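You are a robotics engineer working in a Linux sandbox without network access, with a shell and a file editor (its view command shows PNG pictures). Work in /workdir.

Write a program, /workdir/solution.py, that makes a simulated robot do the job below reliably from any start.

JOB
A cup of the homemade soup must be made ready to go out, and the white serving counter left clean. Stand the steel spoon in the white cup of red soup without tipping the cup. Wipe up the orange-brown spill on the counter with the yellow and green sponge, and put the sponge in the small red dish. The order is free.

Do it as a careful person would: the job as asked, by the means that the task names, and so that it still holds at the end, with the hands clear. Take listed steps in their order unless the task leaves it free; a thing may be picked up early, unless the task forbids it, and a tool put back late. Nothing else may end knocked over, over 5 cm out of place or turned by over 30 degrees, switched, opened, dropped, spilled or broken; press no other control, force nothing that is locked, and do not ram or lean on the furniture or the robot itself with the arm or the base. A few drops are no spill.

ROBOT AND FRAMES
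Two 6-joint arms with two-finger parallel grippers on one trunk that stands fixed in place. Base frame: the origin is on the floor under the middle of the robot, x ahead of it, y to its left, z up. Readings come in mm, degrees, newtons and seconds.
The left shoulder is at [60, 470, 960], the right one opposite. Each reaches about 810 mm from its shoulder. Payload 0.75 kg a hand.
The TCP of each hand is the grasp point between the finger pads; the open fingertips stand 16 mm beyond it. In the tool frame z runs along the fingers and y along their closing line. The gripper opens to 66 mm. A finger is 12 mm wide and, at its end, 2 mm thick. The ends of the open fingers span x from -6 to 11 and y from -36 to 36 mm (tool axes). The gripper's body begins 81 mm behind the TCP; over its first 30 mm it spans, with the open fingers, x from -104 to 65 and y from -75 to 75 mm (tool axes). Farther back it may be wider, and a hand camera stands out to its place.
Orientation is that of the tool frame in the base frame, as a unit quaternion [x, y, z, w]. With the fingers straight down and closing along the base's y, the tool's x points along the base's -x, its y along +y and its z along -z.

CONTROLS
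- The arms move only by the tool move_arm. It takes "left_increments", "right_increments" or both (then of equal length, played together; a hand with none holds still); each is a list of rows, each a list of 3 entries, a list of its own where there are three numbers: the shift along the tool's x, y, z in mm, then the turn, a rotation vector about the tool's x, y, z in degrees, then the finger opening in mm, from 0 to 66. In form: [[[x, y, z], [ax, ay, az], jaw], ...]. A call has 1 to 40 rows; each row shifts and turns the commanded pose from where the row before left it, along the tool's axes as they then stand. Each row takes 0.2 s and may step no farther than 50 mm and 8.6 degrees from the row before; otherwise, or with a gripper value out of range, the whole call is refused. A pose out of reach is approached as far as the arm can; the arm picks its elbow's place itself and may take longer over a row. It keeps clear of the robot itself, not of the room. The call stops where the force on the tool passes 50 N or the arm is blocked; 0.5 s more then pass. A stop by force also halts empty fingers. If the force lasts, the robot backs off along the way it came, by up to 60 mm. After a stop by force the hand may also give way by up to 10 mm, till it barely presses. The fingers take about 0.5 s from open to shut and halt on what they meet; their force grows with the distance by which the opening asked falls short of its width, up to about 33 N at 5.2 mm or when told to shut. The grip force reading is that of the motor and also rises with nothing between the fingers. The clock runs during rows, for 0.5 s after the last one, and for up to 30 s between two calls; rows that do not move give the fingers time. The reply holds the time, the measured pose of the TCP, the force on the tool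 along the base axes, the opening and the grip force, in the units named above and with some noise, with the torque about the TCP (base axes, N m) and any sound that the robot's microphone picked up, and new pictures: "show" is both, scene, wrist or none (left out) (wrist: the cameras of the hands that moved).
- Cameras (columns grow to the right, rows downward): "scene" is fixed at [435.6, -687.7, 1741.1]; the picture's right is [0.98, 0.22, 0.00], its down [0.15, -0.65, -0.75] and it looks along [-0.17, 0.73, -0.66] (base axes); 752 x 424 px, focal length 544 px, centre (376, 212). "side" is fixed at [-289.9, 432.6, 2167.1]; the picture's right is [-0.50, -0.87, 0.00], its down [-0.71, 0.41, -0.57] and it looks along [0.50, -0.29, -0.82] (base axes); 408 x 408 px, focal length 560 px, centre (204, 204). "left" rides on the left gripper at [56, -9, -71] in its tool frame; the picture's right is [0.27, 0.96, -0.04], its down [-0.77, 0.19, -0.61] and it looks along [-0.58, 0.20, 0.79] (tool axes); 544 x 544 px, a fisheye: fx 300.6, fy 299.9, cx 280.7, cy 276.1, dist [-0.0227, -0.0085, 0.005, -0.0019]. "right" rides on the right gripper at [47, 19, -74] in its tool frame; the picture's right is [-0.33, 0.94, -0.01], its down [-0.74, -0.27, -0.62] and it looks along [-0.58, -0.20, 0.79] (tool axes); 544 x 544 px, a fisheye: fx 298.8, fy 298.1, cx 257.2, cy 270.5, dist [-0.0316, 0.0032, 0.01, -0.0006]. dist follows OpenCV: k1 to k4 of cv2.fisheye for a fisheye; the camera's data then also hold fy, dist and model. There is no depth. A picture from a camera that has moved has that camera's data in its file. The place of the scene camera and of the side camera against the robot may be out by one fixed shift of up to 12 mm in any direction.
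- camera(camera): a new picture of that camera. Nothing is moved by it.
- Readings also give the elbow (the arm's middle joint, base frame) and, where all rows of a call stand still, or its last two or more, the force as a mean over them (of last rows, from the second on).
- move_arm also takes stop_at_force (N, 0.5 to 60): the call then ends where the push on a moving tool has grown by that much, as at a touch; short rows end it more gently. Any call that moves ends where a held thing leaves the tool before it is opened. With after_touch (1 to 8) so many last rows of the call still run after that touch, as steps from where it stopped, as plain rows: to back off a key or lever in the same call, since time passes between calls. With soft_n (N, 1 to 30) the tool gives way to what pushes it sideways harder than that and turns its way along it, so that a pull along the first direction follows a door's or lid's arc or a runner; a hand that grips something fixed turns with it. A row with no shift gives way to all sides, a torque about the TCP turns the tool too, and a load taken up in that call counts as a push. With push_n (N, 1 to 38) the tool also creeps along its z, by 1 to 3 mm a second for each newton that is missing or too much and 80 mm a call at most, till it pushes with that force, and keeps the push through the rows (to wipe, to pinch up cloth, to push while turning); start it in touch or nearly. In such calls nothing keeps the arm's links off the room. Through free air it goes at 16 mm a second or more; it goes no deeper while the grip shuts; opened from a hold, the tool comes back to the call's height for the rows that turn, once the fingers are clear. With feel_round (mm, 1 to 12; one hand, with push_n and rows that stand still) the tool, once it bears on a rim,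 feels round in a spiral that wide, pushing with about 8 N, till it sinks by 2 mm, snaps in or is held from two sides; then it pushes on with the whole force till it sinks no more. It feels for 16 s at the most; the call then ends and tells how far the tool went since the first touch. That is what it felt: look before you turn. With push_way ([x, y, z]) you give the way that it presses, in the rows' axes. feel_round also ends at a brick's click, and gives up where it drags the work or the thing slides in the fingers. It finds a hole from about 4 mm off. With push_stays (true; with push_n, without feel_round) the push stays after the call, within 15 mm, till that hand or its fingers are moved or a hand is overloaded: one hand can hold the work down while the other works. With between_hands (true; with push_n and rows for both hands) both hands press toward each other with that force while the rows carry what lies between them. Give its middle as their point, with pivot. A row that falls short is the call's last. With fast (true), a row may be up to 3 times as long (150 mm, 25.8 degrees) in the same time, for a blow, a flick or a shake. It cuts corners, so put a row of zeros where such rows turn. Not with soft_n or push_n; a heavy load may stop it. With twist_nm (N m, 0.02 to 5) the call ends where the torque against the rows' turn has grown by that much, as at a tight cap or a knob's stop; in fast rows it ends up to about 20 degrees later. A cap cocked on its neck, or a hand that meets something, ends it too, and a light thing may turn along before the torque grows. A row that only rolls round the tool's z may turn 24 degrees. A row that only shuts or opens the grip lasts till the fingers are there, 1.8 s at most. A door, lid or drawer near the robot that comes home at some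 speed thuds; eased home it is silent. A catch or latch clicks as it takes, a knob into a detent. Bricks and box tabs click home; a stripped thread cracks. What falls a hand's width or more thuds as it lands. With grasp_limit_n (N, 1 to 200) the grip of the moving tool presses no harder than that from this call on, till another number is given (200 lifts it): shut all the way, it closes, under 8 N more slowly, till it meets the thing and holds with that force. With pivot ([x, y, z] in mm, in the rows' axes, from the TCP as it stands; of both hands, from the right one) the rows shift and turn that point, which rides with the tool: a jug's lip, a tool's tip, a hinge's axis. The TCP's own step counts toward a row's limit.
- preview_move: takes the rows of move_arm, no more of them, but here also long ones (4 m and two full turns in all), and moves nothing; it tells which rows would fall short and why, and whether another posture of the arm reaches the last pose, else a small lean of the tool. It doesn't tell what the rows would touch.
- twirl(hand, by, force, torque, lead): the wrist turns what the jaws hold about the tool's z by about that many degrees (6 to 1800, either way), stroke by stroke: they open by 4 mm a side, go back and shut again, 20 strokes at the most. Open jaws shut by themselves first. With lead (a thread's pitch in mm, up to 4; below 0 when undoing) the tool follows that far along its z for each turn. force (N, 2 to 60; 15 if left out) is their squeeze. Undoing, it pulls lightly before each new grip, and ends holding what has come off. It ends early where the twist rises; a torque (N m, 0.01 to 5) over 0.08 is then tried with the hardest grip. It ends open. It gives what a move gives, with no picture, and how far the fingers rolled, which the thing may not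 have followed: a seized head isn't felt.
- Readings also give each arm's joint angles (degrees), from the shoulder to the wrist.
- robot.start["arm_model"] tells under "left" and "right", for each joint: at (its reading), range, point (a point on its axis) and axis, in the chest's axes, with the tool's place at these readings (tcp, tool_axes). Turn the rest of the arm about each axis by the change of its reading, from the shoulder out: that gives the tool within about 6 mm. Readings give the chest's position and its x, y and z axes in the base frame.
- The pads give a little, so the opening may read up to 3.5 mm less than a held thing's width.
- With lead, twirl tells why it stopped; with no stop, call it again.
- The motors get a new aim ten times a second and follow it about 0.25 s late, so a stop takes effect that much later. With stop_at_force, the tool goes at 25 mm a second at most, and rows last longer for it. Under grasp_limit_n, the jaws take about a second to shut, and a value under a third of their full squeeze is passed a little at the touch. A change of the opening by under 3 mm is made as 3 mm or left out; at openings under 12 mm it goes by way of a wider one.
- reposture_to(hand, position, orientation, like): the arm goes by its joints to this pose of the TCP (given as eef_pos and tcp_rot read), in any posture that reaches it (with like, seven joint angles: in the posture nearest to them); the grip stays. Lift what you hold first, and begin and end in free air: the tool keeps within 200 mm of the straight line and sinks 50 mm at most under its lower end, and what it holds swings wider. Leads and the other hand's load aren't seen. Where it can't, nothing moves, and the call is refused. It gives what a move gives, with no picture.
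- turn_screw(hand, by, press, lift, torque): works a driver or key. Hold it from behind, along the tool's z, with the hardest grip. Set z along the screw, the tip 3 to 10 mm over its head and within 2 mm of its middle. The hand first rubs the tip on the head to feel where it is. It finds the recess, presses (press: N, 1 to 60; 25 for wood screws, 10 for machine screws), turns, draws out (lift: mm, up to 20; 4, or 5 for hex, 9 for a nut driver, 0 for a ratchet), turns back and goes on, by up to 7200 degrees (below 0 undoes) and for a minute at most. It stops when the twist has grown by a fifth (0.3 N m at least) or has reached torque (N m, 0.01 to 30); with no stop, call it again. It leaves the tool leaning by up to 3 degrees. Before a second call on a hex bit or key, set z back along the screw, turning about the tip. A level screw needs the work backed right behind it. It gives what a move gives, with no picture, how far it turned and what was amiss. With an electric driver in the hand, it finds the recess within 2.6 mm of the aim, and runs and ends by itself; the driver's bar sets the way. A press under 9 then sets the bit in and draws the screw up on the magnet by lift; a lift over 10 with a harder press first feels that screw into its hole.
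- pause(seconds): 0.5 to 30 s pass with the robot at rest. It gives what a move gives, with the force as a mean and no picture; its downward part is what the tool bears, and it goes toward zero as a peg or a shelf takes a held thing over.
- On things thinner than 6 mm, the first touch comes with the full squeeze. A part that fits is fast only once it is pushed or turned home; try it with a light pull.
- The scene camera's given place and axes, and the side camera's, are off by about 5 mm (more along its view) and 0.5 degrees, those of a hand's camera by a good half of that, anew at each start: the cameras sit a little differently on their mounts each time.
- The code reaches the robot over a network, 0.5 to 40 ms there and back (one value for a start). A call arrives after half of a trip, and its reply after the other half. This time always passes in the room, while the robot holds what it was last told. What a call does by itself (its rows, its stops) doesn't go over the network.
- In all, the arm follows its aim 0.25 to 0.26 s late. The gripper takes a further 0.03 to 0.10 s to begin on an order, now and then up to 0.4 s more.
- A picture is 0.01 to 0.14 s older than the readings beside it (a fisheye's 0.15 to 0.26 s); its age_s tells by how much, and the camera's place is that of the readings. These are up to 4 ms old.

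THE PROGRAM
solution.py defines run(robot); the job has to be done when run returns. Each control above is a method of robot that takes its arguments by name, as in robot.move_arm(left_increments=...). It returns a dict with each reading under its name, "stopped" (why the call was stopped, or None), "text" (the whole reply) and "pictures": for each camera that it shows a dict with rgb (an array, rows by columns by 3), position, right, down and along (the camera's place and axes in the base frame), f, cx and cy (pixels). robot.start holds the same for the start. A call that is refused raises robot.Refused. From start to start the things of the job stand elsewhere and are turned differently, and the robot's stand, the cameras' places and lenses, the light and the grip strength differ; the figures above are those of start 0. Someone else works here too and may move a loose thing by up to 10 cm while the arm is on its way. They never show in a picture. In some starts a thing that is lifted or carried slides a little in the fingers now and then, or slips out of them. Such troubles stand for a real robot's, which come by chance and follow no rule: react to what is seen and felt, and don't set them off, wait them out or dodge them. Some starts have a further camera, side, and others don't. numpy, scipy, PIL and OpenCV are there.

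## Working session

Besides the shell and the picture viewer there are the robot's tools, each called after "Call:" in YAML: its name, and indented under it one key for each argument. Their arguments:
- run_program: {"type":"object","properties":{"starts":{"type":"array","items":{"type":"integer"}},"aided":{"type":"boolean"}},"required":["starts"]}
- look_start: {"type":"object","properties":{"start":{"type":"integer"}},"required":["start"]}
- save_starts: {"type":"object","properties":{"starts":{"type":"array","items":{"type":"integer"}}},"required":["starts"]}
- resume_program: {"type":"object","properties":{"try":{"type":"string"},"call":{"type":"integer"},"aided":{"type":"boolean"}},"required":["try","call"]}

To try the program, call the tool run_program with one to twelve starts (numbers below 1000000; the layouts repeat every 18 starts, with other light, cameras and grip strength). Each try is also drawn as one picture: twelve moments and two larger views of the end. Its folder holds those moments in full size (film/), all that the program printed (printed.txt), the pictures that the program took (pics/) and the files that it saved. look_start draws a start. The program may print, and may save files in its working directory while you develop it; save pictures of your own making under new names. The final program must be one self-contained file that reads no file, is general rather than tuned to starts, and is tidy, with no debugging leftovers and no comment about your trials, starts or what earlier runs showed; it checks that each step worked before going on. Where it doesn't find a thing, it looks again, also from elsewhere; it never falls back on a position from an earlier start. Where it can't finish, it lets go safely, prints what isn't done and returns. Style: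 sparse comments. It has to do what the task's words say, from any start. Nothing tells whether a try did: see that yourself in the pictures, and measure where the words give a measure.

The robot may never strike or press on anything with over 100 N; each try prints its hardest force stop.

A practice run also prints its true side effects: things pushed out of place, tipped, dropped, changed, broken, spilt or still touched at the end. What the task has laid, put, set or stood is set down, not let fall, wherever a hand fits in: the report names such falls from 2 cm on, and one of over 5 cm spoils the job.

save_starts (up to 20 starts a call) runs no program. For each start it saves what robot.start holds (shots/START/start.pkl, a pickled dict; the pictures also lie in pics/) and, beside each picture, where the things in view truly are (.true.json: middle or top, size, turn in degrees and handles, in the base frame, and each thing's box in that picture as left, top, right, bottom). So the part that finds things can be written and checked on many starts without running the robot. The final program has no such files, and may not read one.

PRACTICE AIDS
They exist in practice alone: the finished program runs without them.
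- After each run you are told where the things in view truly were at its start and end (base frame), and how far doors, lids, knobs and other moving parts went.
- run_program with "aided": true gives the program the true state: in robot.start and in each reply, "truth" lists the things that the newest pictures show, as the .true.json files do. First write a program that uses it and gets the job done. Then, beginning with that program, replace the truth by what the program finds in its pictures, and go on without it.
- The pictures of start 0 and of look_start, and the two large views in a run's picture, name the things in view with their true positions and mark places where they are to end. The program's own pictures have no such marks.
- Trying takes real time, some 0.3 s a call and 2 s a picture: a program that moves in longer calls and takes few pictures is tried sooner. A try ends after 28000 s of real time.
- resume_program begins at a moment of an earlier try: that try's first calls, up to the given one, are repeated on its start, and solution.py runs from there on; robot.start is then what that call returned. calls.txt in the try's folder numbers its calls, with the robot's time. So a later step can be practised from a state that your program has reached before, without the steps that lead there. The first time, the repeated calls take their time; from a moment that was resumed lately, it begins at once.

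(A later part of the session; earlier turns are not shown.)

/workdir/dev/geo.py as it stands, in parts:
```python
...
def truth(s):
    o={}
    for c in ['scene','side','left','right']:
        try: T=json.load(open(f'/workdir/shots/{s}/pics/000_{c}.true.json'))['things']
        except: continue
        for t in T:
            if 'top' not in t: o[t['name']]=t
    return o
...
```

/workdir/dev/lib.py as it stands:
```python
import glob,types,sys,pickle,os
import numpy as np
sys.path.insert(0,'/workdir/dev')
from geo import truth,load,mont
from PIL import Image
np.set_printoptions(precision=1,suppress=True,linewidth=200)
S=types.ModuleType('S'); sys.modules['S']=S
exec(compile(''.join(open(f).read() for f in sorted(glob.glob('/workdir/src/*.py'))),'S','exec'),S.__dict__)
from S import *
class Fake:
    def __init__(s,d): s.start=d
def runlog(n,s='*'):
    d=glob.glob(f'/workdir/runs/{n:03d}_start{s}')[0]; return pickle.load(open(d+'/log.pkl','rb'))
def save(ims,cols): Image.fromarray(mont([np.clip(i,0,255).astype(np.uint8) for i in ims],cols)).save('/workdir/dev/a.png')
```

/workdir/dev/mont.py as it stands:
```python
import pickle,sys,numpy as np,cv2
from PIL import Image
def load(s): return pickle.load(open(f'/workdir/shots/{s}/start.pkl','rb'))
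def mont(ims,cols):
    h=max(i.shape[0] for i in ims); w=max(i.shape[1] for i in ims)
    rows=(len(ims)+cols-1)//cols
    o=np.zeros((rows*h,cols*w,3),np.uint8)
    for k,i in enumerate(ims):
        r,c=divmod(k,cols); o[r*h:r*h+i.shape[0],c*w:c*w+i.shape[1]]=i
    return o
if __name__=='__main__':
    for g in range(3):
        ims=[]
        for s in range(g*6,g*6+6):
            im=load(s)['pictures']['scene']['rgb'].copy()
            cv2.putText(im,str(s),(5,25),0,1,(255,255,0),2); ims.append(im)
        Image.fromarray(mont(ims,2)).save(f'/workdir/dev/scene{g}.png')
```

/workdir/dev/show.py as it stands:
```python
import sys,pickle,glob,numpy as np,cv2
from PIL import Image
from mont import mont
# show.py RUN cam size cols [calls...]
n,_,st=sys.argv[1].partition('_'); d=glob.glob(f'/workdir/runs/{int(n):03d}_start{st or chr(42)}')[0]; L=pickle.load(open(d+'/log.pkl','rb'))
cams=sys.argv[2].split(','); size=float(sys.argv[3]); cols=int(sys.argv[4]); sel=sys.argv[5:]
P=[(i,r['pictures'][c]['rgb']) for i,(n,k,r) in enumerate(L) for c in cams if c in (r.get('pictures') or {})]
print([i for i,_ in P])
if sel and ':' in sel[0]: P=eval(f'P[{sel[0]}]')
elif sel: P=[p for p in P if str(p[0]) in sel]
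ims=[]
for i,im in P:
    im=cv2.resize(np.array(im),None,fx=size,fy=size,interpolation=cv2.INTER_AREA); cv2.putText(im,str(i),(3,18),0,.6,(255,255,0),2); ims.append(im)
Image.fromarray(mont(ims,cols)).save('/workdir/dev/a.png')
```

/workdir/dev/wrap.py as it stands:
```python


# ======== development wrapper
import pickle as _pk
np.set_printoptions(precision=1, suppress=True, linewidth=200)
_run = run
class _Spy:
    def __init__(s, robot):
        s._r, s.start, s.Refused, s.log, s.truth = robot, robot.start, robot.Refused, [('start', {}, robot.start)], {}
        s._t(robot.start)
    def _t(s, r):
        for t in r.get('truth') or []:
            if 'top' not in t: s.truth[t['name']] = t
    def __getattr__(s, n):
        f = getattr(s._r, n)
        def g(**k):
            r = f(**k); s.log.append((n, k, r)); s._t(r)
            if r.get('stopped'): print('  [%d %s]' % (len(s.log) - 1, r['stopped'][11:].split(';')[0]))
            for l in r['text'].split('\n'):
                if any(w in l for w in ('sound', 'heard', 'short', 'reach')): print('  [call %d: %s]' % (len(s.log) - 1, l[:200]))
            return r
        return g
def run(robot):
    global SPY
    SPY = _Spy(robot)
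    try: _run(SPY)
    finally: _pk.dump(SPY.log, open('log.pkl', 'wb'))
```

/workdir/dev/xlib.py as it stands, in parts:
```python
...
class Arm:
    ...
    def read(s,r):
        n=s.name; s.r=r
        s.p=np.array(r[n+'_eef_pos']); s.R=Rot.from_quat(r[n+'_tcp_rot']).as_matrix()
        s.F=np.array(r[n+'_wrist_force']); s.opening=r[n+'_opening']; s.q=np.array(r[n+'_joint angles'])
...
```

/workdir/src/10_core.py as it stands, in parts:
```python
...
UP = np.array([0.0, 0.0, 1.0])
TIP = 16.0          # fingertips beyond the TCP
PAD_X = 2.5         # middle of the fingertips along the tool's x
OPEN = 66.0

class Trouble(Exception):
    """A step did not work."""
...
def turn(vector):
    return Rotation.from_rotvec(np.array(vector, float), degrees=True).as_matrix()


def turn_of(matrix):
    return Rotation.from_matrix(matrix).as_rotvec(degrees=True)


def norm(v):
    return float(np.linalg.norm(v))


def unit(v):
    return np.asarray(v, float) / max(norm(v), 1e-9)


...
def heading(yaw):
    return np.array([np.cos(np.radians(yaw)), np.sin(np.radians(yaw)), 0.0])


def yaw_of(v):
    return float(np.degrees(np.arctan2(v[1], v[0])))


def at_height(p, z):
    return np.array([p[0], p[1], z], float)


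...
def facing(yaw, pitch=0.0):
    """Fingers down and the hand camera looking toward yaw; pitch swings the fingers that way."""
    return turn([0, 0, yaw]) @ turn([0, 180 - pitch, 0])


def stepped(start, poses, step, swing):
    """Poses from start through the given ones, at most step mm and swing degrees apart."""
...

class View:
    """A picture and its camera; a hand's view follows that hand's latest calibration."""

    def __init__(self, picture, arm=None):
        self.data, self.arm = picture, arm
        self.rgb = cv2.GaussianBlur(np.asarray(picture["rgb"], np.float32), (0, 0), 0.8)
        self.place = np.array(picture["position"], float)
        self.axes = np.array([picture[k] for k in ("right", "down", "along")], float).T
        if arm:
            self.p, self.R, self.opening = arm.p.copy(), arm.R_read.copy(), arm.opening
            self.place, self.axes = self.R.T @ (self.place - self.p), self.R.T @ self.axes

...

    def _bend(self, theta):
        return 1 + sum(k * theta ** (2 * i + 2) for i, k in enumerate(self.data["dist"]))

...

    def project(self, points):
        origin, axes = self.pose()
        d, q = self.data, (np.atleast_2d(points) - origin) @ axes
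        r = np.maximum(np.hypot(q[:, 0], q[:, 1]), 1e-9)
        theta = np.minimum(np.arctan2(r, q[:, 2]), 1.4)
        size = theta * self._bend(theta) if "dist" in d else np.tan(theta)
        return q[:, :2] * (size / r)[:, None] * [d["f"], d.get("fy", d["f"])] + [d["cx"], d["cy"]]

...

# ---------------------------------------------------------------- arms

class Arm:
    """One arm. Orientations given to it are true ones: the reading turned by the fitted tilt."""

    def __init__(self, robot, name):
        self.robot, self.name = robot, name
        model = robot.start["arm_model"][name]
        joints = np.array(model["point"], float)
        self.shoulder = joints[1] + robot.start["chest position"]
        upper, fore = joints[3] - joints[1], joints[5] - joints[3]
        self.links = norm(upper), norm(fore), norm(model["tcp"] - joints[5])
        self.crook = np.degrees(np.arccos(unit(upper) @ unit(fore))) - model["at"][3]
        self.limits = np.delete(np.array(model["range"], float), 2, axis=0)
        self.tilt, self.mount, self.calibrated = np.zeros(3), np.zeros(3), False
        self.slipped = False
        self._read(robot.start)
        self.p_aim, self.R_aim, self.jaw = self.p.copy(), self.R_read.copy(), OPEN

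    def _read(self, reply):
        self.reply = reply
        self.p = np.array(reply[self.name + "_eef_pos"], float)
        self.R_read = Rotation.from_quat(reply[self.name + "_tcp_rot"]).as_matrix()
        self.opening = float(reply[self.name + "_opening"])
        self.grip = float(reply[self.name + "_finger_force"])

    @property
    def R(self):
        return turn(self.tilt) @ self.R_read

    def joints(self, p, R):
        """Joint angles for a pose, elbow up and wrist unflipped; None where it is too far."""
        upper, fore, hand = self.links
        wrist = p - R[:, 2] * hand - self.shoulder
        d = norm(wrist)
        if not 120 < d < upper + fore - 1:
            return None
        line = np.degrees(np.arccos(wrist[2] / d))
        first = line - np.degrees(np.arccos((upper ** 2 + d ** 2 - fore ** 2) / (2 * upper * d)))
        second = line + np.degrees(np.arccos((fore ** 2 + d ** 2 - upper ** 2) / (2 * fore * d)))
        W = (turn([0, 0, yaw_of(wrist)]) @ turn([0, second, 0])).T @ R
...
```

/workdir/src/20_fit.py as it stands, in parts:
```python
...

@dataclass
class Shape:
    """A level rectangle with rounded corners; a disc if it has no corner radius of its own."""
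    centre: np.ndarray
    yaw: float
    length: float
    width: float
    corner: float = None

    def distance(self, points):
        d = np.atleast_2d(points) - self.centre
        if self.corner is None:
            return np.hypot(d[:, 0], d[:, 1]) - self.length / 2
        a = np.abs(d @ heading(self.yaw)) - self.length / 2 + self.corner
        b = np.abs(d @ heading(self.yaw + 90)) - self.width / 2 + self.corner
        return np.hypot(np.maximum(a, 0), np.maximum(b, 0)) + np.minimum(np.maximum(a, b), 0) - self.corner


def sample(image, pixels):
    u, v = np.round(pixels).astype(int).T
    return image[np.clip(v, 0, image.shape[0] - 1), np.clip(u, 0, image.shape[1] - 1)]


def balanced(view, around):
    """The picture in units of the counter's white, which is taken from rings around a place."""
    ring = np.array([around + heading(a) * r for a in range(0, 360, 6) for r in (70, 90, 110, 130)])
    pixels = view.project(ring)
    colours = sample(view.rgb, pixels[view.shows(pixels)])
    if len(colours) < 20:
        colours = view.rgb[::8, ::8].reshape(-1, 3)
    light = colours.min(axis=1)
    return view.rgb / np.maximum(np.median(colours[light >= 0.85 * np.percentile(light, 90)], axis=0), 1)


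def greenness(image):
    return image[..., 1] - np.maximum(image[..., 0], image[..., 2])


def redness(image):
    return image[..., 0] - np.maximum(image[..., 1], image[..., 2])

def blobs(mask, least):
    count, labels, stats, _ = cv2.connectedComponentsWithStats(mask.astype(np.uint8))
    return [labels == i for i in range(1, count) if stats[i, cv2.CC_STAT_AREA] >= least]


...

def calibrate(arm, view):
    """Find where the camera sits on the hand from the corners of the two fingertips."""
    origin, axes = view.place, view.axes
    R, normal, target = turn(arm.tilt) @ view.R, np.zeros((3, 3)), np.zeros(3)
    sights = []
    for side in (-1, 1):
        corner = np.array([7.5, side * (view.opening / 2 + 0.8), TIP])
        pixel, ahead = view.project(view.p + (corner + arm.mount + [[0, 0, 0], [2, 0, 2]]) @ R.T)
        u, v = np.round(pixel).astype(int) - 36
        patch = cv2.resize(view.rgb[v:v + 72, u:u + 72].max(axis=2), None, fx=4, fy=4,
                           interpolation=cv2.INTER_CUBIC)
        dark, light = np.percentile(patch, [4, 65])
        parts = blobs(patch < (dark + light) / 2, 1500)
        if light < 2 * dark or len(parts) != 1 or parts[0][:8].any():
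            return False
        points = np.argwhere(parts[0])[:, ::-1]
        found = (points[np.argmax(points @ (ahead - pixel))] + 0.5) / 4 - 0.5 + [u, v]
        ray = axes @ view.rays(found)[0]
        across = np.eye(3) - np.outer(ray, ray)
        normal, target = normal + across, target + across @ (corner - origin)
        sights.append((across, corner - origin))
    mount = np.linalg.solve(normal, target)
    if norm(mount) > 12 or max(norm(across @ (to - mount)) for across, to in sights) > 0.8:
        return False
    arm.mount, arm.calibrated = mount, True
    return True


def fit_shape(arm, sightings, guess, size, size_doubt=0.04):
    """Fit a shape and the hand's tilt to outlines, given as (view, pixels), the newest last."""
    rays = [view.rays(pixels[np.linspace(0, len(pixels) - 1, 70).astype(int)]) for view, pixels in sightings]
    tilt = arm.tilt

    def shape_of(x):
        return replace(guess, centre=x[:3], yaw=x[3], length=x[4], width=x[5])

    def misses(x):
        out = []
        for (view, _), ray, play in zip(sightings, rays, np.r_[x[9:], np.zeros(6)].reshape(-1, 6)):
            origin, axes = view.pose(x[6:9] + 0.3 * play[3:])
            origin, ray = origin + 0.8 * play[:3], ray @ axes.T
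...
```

```bash
cd /workdir; cp src/10_core.py dev/old_core.py; cp src/20_fit.py dev/old_fit.py; python3 - <<'E'
s=open('src/10_core.py').read()
s=s[:s.index("# ---------------------------------------------------------------- arms")]
i=s.index("        if arm:\n            self.p, self.R"); j=s.index("    def _bend")
s=s[:i]+'''        if arm:
            self.reading, self.opening = arm.reading, arm.opening
            p, R, _ = self.reading
            self.place, self.axes = R.T @ (self.place - p), R.T @ self.axes

    def pose(self, offsets=None):
        if not self.arm:
            return self.place, self.axes
        p, R = corrected(*self.reading, self.arm.offsets if offsets is None else offsets)
        return p + R @ (self.place + self.arm.mount), R @ self.axes

'''+s[j:]
s=s.replace('''    def project(self, points):
        origin, axes = self.pose()
''','''    def project(self, points, in_tool=False):
        origin, axes = (self.place + self.arm.mount, self.axes) if in_tool else self.pose()
''')
s=s.replace('''class View:''','''def corrected(p, R, jacobian, offsets):
    change = jacobian @ offsets
    return p + change[:3], turn(change[3:]) @ R


class View:''')
s=s.replace('''    return Rotation.from_rotvec(np.array(vector, float), degrees=True).as_matrix()''','''    return cv2.Rodrigues(np.radians(np.array(vector, float)))[0]''')
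s+='''# ---------------------------------------------------------------- arms

# Corners of the gripper's body and of its camera, in tool axes.
BODY = np.array([[x, y, z] for x, side, z in ((-104, 30, -81), (-104, 30, -130), (-40, 75, -81), (30, 75, -81),
                                              (72, 35, -66), (85, 35, -110)) for y in (-side, side)], float)


class Arm:
    """One arm. Its poses are best estimates: the readings corrected by fitted joint offsets."""

    def __init__(self, robot, name):
        self.robot, self.name = robot, name
        model = robot.start["arm_model"][name]
        points = np.array(model["point"], float)
        self.shoulder = points[1] + robot.start["chest position"]
        upper, fore = points[3] - points[1], points[5] - points[3]
        self.links = norm(upper), norm(fore), norm(model["tcp"] - points[5])
        self.crook = np.degrees(np.arccos(unit(upper) @ unit(fore))) - model["at"][3]
        self.limits = np.delete(np.array(model["range"], float), 2, axis=0)
        mirror = np.sign(model["axis"][0][2])
        self.signs = np.array([mirror, 1, 1, mirror, 1, mirror])
        self.offsets, self.doubt = np.zeros(6), np.diag([1.0, 1.0, 1.3, 3.0, 3.0, 3.0]) ** 2
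        self.mount, self.mounts = np.zeros(3), []
        self._read(robot.start)
        self.aim, self.jaw = self.reading[:2], OPEN
        self.lens = View(robot.start["pictures"].get(name) or robot.camera(camera=name)["pictures"][name], self)

    def _read(self, reply):
        self.q = np.delete(reply[self.name + "_joint angles"], 2) * self.signs
        self.reading = (np.array(reply[self.name + "_eef_pos"], float),
                        Rotation.from_quat(reply[self.name + "_tcp_rot"]).as_matrix(), self.chain(self.q)[2])
        self.opening = float(reply[self.name + "_opening"])
        self.grip = float(reply[self.name + "_finger_force"])

    @property
    def p(self):
        return corrected(*self.reading, self.offsets)[0]

    @property
    def R(self):
        return corrected(*self.reading, self.offsets)[1]

    def chain(self, q):
        """The pose at joint angles q, and its change for each degree of each joint."""
        base = turn([0, 0, q[0]])
        elbow = self.shoulder + base @ turn([0, q[1] - self.crook, 0])[:, 2] * self.links[0]
        fore = base @ turn([0, q[1] + q[2], 0]) @ turn([0, 0, q[3]])
        wrist = elbow + fore[:, 2] * self.links[1]
        R = fore @ turn([0, q[4], 0]) @ turn([0, 0, q[5]])
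        p = wrist + R[:, 2] * self.links[2]
        axes = np.array([UP, base[:, 1], base[:, 1], fore[:, 2], fore[:, 1], R[:, 2]])
        levers = p - np.array([self.shoulder, self.shoulder, elbow, wrist, wrist, wrist])
        return p, R, np.r_[np.radians(np.cross(axes, levers)).T, axes.T]

    def joints(self, p, R):
        """Joint angles for a pose, elbow up and wrist unflipped; None where it is too far."""
        upper, fore, hand = self.links
        wrist = p - R[:, 2] * hand - self.shoulder
        d = norm(wrist)
        if not 150 < d < upper + fore - 1 or norm(wrist[:2]) < 100:
            return None
        line = np.degrees(np.arccos(wrist[2] / d))
        first = line - np.degrees(np.arccos((upper ** 2 + d ** 2 - fore ** 2) / (2 * upper * d)))
        second = line + np.degrees(np.arccos((fore ** 2 + d ** 2 - upper ** 2) / (2 * fore * d)))
        W = (turn([0, 0, yaw_of(wrist)]) @ turn([0, second, 0])).T @ R
        return np.array([yaw_of(wrist), first + self.crook, second - first - self.crook, yaw_of(W[:, 2]),
                         np.degrees(np.arccos(np.clip(W[2, 2], -1, 1))), yaw_of([-W[2, 0], W[2, 1]])]) - self.offsets

    def margin(self, p, R):
        """Degrees left to the nearest joint limit, straight elbow or straight wrist."""
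        q = self.joints(p, R)
        if q is None:
            return -90.0
        return min((q - self.limits[:, 0]).min(), (self.limits[:, 1] - q).min(),
                   q[2] + self.crook - 12, q[4] - 10)

    def play(self, aims, step=35.0, swing=7.5, rest=0):
        """Command the given poses, which are in terms of the readings."""
        aims = stepped(self.aim, aims, step, swing)
        aims += (aims[-1:] or [self.aim]) * rest
        while aims:
            part = aims[:40]
            rows = [[(R0.T @ (p - p0)).tolist(), turn_of(R0.T @ R).tolist(), self.jaw]
                    for (p0, R0), (p, R) in zip([self.aim] + part, part)]
            reply = self.robot.move_arm(**{self.name + "_increments": rows})
            self._read(reply)
            stopped = reply["stopped"] or ("out of reach" in reply["text"] and "a pose is out of reach")
            if not stopped:
                self.aim, aims = part[-1], aims[40:]
                continue
            self.aim = self.reading[:2]
            if "left the tool" not in stopped:
                raise Trouble(stopped)
            # Yielding foam gives this stop too, so it is checked elsewhere whether a thing is still held.
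            row = re.search(r"row (\\d+)", stopped)
            aims = stepped(self.aim, aims[max(1, int(row[1])) if row else 1:], 45, 8.4)

    def aim_for(self, p, R):
        q = self.joints(p, R)
        if q is None:
            raise Trouble("a pose is out of reach")
        return corrected(p, R, self.chain(q)[2], -self.offsets)

    def route(self, start, goal):
        """Poses from start to goal: straight where the joints allow it, else evenly by the joints."""
        line = stepped(start, [goal], 34, 7.3)
        if min(self.margin(*pose) for pose in line) > 1.5:
            angles = np.array([self.joints(*pose) for pose in line])
            if np.abs(np.diff(angles, axis=0)).max(initial=0) < 25:
                return line
        q0, q1 = self.joints(*start), self.joints(*goal)
        if self.margin(*goal) < 0:
            raise Trouble("a pose is out of reach")
        q0 = self.q if q0 is None else q0
        return [self.chain(q + self.offsets)[:2] for q in np.linspace(q0, q1, int(norm(q1 - q0) / 6) + 2)[1:]]

    def move(self, p, R, **pace):
        self.play([self.aim_for(*pose) for pose in self.route((self.p, self.R), (p, R))], **pace)

    def travel(self, p, R, floor, load=(), **pace):
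        """Go to a pose such that, between its ends, the hand and its load stay above a height."""
        points = np.array([*BODY, [0, -36, TIP], [0, 36, TIP], *load])

        def lowest(pose):
            return pose[0][2] + (points @ pose[1][2]).min()

        def raised(pose, level):
            lifts = np.linspace(max(0.0, level - lowest(pose)), 0, 8)
            return next(((pose[0] + UP * h, pose[1]) for h in lifts if self.margin(pose[0] + UP * h, pose[1]) > 2), pose)

        here, best = (self.p, self.R), None
        for extra in (2, 25, 60, 120):
            start, end = raised(here, floor + extra), raised((p, R), floor + extra)
            middle = self.route(start, end)
            low = min(map(lowest, middle))
            if best is None or low > best[0] + 5:
                best = low, [start] + middle + [(p, R)]
            if low >= floor - 5:
                break
        self.play([self.aim_for(*pose) for pose in best[1] if pose is not here], **pace)

    def nudge(self, p, R, **pace):
        """Move the aim by what the hand lacks of a pose, which makes up for sag and friction."""
        goal, (p_read, R_read, _) = self.aim_for(p, R), self.reading
        lead = self.aim[0] - p_read
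        twist = turn_of(R_read.T @ self.aim[1])
        self.play([(goal[0] + lead * min(1, 25 / max(norm(lead), 1)),
                    goal[1] @ turn(twist * min(1, 4 / max(norm(twist), 1))))], **pace)

    def settle(self, p, R, within=1.5, tries=4):
        for _ in range(tries):
            if norm(p - self.p) < within and norm(turn_of(R @ self.R.T)) < 1.0:
                break
            self.nudge(p, R, step=12, rest=1)
        if norm(p - self.p) > 12:
            raise Trouble("the hand does not get to its place")

    def rise(self, by):
        by = next((h for h in np.linspace(by, 0, 6) if self.margin(self.p + UP * h, self.R) > 1), 0.0)
        self.play([(self.aim[0] + UP * by, self.aim[1])], step=15)

    def set_jaw(self, jaw, rest=3):
        self.jaw = float(jaw)
        self.play([], rest=rest)

    def look(self):
        """A picture from the hand once the arm has come to rest."""
        for _ in range(4):
            before = self.reading[0]
            self.play([], rest=1)
            if norm(self.reading[0] - before) < 1.5:
                break
        return View(self.robot.camera(camera=self.name)["pictures"][self.name], self)

'''
open('src/10_core.py','w').write(s)

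s=open('src/20_fit.py').read()
i=s.index("@dataclass"); j=s.index("def sample(")
s=s[:i]+'''@dataclass
class Slab:
    """A level rectangle with rounded corners, height above the counter at a scale of one."""
    centre: np.ndarray
    yaw: float
    size: np.ndarray
    usual: tuple
    corner: float
    height: float

    @property
    def scale(self):
        return float(np.mean(self.size / self.usual))

    @property
    def counter(self):
        return self.centre[2] - self.height * self.scale

    def distance(self, points):
        d = np.atleast_2d(points) - self.centre
        a = np.abs(d @ heading(self.yaw)) - self.size[0] / 2 + self.corner
        b = np.abs(d @ heading(self.yaw + 90)) - self.size[1] / 2 + self.corner
        return np.hypot(np.maximum(a, 0), np.maximum(b, 0)) + np.minimum(np.maximum(a, b), 0) - self.corner

    def miss(self, origin, rays):
        """By what angle, in radians, each ray passes outside the outline."""
        reach = (self.centre[2] - origin[2]) / np.minimum(rays[:, 2], -0.02)
        return self.distance(origin + rays * reach[:, None]) / reach

    def outline(self):
        a = np.radians(np.arange(0, 360, 10))
        u, v = (np.clip(1.3 * f(a), -1, 1)[:, None] for f in (np.cos, np.sin))
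        return self.centre + (u * heading(self.yaw) * self.size[0] + v * heading(self.yaw + 90) * self.size[1]) / 2


class Soup(Slab):
    """The soup's disc as seen through the cup's mouth; size holds their two diameters."""

    def miss(self, origin, rays):
        out = []
        for z, diameter in zip((0, RIM_OVER_SOUP * self.scale), self.size):
            reach = (self.centre[2] + z - origin[2]) / np.minimum(rays[:, 2], -0.02)
            d = origin + rays * reach[:, None] - self.centre
            out.append((np.hypot(d[:, 0], d[:, 1]) - diameter / 2) / reach)
        return np.maximum(*out)

    def outline(self):
        return np.array([self.centre + heading(a) * self.size[0] / 2 for a in range(0, 360, 10)])


'''+s[j:]
s=s[:s.index("def calibrate(")]+'''def calibrate(arm, view):
    """Find where the camera sits on the hand from the corners of the open fingertips."""
    sights = []
    for side in (-1, 1):
        corner = np.array([7.5, side * (view.opening / 2 + 0.8), TIP])
        pixel, ahead = view.project([corner, corner + [2, 0, 2]], in_tool=True)
        u, v = np.round(pixel).astype(int) - 36
        patch = cv2.resize(view.rgb[v:v + 72, u:u + 72].max(axis=2), None, fx=4, fy=4,
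                           interpolation=cv2.INTER_CUBIC)
        dark, light = np.percentile(patch, [4, 65])
        parts = blobs(patch < (dark + light) / 2, 1500)
        if light < 2 * dark or len(parts) != 1 or parts[0][:8].any():
            return
        points = np.argwhere(parts[0])[:, ::-1]
        found = (points[np.argmax(points @ (ahead - pixel))] + 0.5) / 4 - 0.5 + [u, v]
        ray = view.axes @ view.rays(found)[0]
        sights.append((np.eye(3) - np.outer(ray, ray), corner - view.place))
    mount = np.linalg.solve(sum(across for across, _ in sights), sum(across @ to for across, to in sights))
    if norm(mount) < 12 and max(norm(across @ (to - mount)) for across, to in sights) < 0.8:
        arm.mounts.append(mount)
        arm.mount = np.median(arm.mounts, axis=0)


JOINT_PLAY = np.array([0.08, 0.15, 0.2, 0.3, 0.4, 0.3])


def fit_shape(sightings, guess, offsets, doubt, counter, size_doubt):
    """Fit a shape and the arm's joint offsets to outlines, given as (view, pixels), the newest last.

    offsets and doubt are the prior and its covariance; counter is its height and the doubt of that.
    Gives the shape, the offsets, their covariance and the worst outline's miss in pixels.
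    """
    rays = [view.rays(pixels[np.linspace(0, len(pixels) - 1, 70).astype(int)]) for view, pixels in sightings]
    weight = np.linalg.inv(np.linalg.cholesky(doubt))

    def shape_of(x):
        return replace(guess, centre=x[:3], yaw=x[3], size=x[4:6])

    def misses(x):
        out = []
        for (view, _), ray, play in zip(sightings, rays, np.r_[x[12:], np.zeros(6)].reshape(-1, 6)):
            origin, axes = view.pose(x[6:12] + play * JOINT_PLAY)
            out.append(shape_of(x).miss(origin, ray @ axes.T) * view.data["f"])
        return out

    def residuals(x):
        miss, growth = np.concatenate(misses(x)), x[4:6] / guess.size - 1
        return np.r_[0.4 * miss / (1 + miss ** 2 / 2) ** 0.3, growth / size_doubt, (growth[0] - growth[1]) / 0.02,
                     weight @ (x[6:12] - offsets), (shape_of(x).counter - counter[0]) / counter[1],
                     (x[3] - guess.yaw) / 90, x[12:]]

    fit = least_squares(residuals, np.r_[guess.centre, guess.yaw, guess.size, offsets,
                                         np.zeros(6 * len(sightings) - 6)], max_nfev=40)
    return (shape_of(fit.x), fit.x[6:12], np.linalg.pinv(fit.jac.T @ fit.jac)[6:12, 6:12],
            max(float(np.percentile(np.abs(m), 75)) for m in misses(fit.x)))

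'''
open('src/20_fit.py','w').write(s)
E
sed -i 's/^OPEN = 66.0/OPEN = 66.0\nRIM_OVER_SOUP = 26.0/' src/10_core.py
cat > dev/e7.py <<'E'
def tsp(robot,tag,a):
    a.look(); robot.camera(camera='scene');robot.camera(camera='side'); t=robot.truth['soup spoon']; c=robot.truth['soup cup']; o=at_height(c['centre'],c['foot_top_z'][0])
    print(tag,len(robot.log)-3,a.p-o,'o',a.opening,'|',t['centre']-o,t['yaw'],t['tilt'],t['foot_top_z']-o[2],c['centre'])
def run(robot):
    a=Arm(robot,'right'); a.jaw=0.; robot.camera(camera='scene'); z=950; cup=at_height(robot.truth['soup cup']['centre'],z)
    t=robot.truth['soup spoon']; u=heading(t['yaw']); R=a.R
    tipT=R.T@(np.array(t['centre'])+u*88.5-a.p)
    best=[]
    for sp in (-SPIN,SPIN):
      for phi in range(-180,180,10):
        Q=turn([0,0,phi])@turn([0,ELEV,0])@turn([sp,0,0])@turn([0,0,-t['yaw']])@R; p=cup+heading(phi)*AHEAD+UP*14-Q@tipT
        best.append((min(a.margin(p,Q),a.margin(p+UP*75,Q)),phi,sp,p,Q))
    m,phi,sp,p,Q=max(best,key=lambda b:b[0]); print(m,phi,sp)
    a.travel(p+UP*75,Q,z+90,[tipT]); a.settle(p+UP*75,Q); tsp(robot,'above',a)
    a.settle(p+UP*10,Q); a.settle(p,Q,2,2); tsp(robot,'down',a)
    a.set_jaw(25,5); tsp(robot,'open',a)
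    a.move(a.p-Q[:,2]*60,Q,step=10); robot.pause(seconds=5); tsp(robot,'away',a)
    a.jaw=66.
    for k in (0,1):
        Q=facing(42+40*k,0); Q=turn(heading(42-90)*35)@Q; a.travel(cup+UP*40-Q[:,2]*(190-k*20),Q,z+170); tsp(robot,'view',a)
E
(cat src/10_core.py src/20_fit.py dev/e7.py; echo "SPIN,ELEV,AHEAD=30,55,12"; cat dev/wrap.py) > solution.py
```

```text
(no output)
```

Call:
resume_program:
  try: "008_start0"
  call: 47
  aided: true

```text
start 0: the program crashed; ended at 42 s after 2 calls; force stops 0; side effects: spoon is still touched; sponge was laid on the spill, not wiped over it; picture: runs/010_start0/film.png
truly, at the start (base frame, mm): soup spoon middle [335.0, -139.0, 959.0], turned 79.0 degrees; soup cup top [502.0, -61.0, 956.0], turned 32.0 degrees; sponge middle [348.0, 212.0, 966.0]; sponge dish top [378.0, 403.0, 954.0], turned -54.0 degrees; red sponge dish middle [378.0, 403.0, 957.0], turned -54.0 degrees; soup cup middle [502.0, -61.0, 984.0], turned 32.0 degrees
truly, at the end (base frame, mm): soup spoon middle [331.0, -139.0, 997.0], turned 80.0 degrees; soup cup top [502.0, -61.0, 956.0], turned 32.0 degrees; sponge middle [348.0, 212.0, 966.0]; sponge dish top [378.0, 403.0, 954.0], turned -54.0 degrees; red sponge dish middle [378.0, 403.0, 957.0], turned -54.0 degrees; soup cup middle [502.0, -61.0, 984.0], turned 32.0 degrees
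-90.0 -180 -30
Traceback (most recent call last):
  File "solution.py", line 515, in run
    try: _run(SPY)
         ~~~~^^^^^
  File "solution.py", line 482, in run
    a.travel(p+UP*75,Q,z+90,[tipT]); a.settle(p+UP*75,Q); tsp(robot,'above',a)
    ~~~~~~~~^^^^^^^^^^^^^^^^^^^^^^^
  File "solution.py", line 272, in travel
    middle = self.route(start, end)
  File "solution.py", line 251, in route
    raise Trouble("a pose is out of reach")
<run_path>.Trouble: a pose is out of reach
```

```bash
cd /workdir/dev; python3 show.py 10 right 0.6 4 2:
```

```text
[1]Traceback (most recent call last):
  File "/workdir/dev/show.py", line 14, in <module>
    Image.fromarray(mont(ims,cols)).save('/workdir/dev/a.png')
                    ~~~~^^^^^^^^^^
  File "/workdir/dev/mont.py", line 5, in mont
    h=max(i.shape[0] for i in ims); w=max(i.shape[1] for i in ims)
ValueError: max() iterable argument is empty
```

View /workdir/dev/a.png

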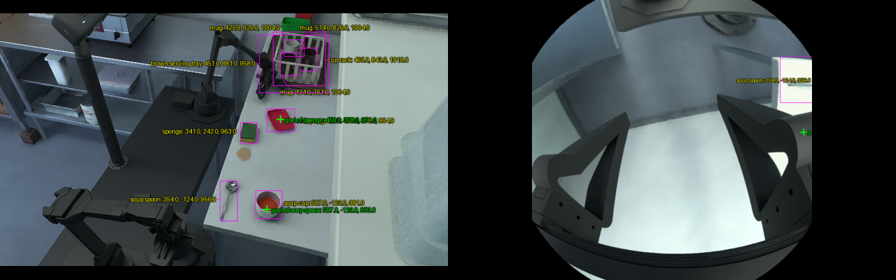

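```bash
cd /workdir; (cat src/10_core.py src/20_fit.py dev/e7.py; echo "SPIN,ELEV,AHEAD=70,55,8"; cat dev/wrap.py) > solution.py
```

```text
(no output)
```

Call:
resume_program:
  try: "008_start0"
  call: 47
  aided: true

```text
start 0: the program ran to its end; ended at 79 s after 41 calls; force stops 0; side effects: sponge was laid on the spill, not wiped over it; picture: runs/011_start0/film.png
truly, at the start (base frame, mm): soup spoon middle [335.0, -139.0, 959.0], turned 79.0 degrees; soup cup top [502.0, -61.0, 956.0], turned 32.0 degrees; sponge middle [348.0, 212.0, 966.0]; sponge dish top [378.0, 403.0, 954.0], turned -54.0 degrees; red sponge dish middle [378.0, 403.0, 957.0], turned -54.0 degrees; soup cup middle [502.0, -61.0, 984.0], turned 32.0 degrees
truly, at the end (base frame, mm): soup spoon middle [461.0, -54.0, 1016.0], turned -9.0 degrees; soup cup top [502.0, -61.0, 956.0], turned 32.0 degrees; sponge middle [348.0, 212.0, 966.0]; sponge dish top [378.0, 403.0, 954.0], turned -54.0 degrees; soup cup middle [502.0, -61.0, 984.0], turned 32.0 degrees; red sponge dish middle [378.0, 403.0, 957.0], turned -54.0 degrees
46.61891042690179 0 70
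above 9 [-67.9  -7.3 198.3] o 9.2 | [-45.   3. 164.] 7.0 82 [ 78. 251.] [502.0, -61.0, 984.0]
down 17 [-66.5  -8.7 122.4] o 9.2 | [-43.   1.  88.] 6.0 82 [  2. 175.] [502.0, -61.0, 984.0]
open 22 [-66.6  -9.3 121.7] o 25.1 | [-41.   7.  66.] -9.0 43 [ -3. 134.] [502.0, -61.0, 984.0]
away 28 [-60.8 -59.1 154.6] o 25.1 | [-41.   7.  66.] -9.0 43 [ -3. 134.] [502.0, -61.0, 984.0]
view 33 [-78.1 -72.4 197.9] o 66.0 | [-41.   7.  66.] -9.0 43 [ -3. 134.] [502.0, -61.0, 984.0]
view 39 [-73.6 -68.1 193.2] o 66.0 | [-41.   7.  66.] -9.0 43 [ -3. 134.] [502.0, -61.0, 984.0]
```

```bash
cd /workdir/dev; python3 show.py 11 right 0.6 4 3:
```

```text
[1, 9, 17, 22, 28, 33, 39]
```

View /workdir/dev/a.png

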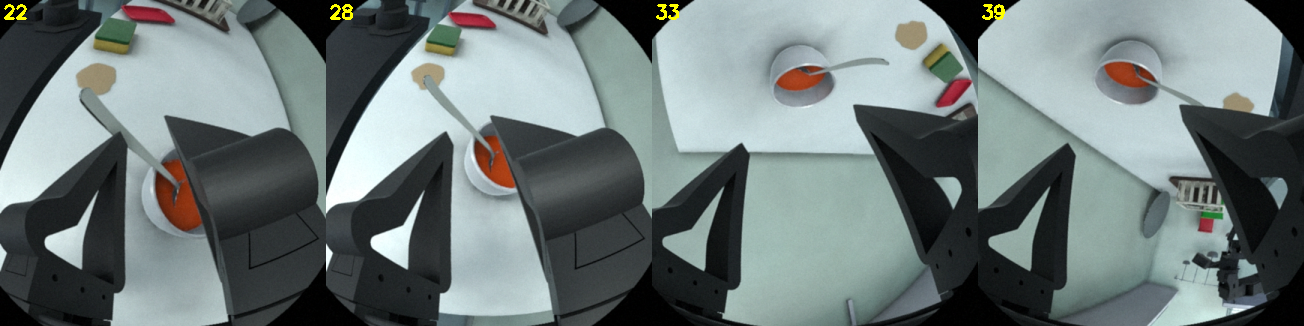

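Call:
save_starts:
  starts: [18,19,20,21,22,23,24,25,26,27,28,29,30,31,32,33,34,35]

```text
shots/18: start.pkl, pics/000_scene.true.json, pics/000_right.true.json, pics/000_left.true.json, pics/000_side.true.json
shots/19: start.pkl, pics/000_scene.true.json, pics/000_right.true.json, pics/000_left.true.json, pics/000_side.true.json
shots/20: start.pkl, pics/000_scene.true.json, pics/000_right.true.json, pics/000_left.true.json, pics/000_side.true.json
shots/21: start.pkl, pics/000_scene.true.json, pics/000_right.true.json, pics/000_left.true.json, pics/000_side.true.json
shots/22: start.pkl, pics/000_scene.true.json, pics/000_right.true.json, pics/000_left.true.json, pics/000_side.true.json
shots/23: start.pkl, pics/000_scene.true.json, pics/000_right.true.json, pics/000_left.true.json, pics/000_side.true.json
shots/24: start.pkl, pics/000_scene.true.json, pics/000_right.true.json, pics/000_left.true.json, pics/000_side.true.json
shots/25: start.pkl, pics/000_scene.true.json, pics/000_right.true.json, pics/000_left.true.json, pics/000_side.true.json
shots/26: start.pkl, pics/000_scene.true.json, pics/000_right.true.json, pics/000_left.true.json, pics/000_side.true.json
shots/27: start.pkl, pics/000_scene.true.json, pics/000_right.true.json, pics/000_left.true.json, pics/000_side.true.json
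shots/28: start.pkl, pics/000_scene.true.json, pics/000_right.true.json, pics/000_left.true.json, pics/000_side.true.json
shots/29: start.pkl, pics/000_scene.true.json, pics/000_right.true.json, pics/000_left.true.json, pics/000_side.true.json
shots/30: start.pkl, pics/000_scene.true.json, pics/000_right.true.json, pics/000_left.true.json, pics/000_side.true.json
shots/31: start.pkl, pics/000_scene.true.json, pics/000_right.true.json, pics/000_left.true.json, pics/000_side.true.json
shots/32: start.pkl, pics/000_scene.true.json, pics/000_right.true.json, pics/000_left.true.json, pics/000_side.true.json
shots/33: start.pkl, pics/000_scene.true.json, pics/000_right.true.json, pics/000_left.true.json, pics/000_side.true.json
shots/34: start.pkl, pics/000_scene.true.json, pics/000_right.true.json, pics/000_left.true.json, pics/000_side.true.json
shots/35: start.pkl, pics/000_scene.true.json, pics/000_right.true.json, pics/000_left.true.json, pics/000_side.true.json
```

```bash
cd /workdir/dev; cat >> lib.py <<'E'
def views(L,name):
    st=dict(L[0][2]); 
    if name not in st['pictures']: st['pictures']={name:next(r['pictures'][name] for _,_,r in L if name in r['pictures'])}
    a=Arm(Fake(st),name); V={}
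    for i,(nm,k,r) in enumerate(L):
        if name+'_eef_pos' in r: a._read(r)
        if name in r['pictures']: V[i]=View(r['pictures'][name],a)
    return a,V
E
cat > t6.py <<'E'
from lib import *
a,V=views(runlog(8),'right')
for k in (4,7,10,13): calibrate(a,V[k])
print(a.mount)
ims=[]
for k in (4,7,10):
    u,w=np.meshgrid(np.arange(-125,125,.33),np.arange(-40,40,.33)); P=np.array([335,-139,958.])+u.reshape(-1,1)*heading(79)+w.reshape(-1,1)*heading(-11)
    px=V[k].project(P).astype(np.float32).reshape(*u.shape,2); im=cv2.remap(V[k].rgb,px,None,cv2.INTER_LINEAR)
    for x in range(-120,121,10): im[:8 if x else 20,int((x+125)/.33)]=(255,0,0)
    ims.append(im)
ims.append(cv2.resize(V[16].rgb[235:315,140:392],None,fx=3,fy=3))
save(ims,2)
E
python3 t6.py
```

```text
[-2.8  2.4  3.5]
```

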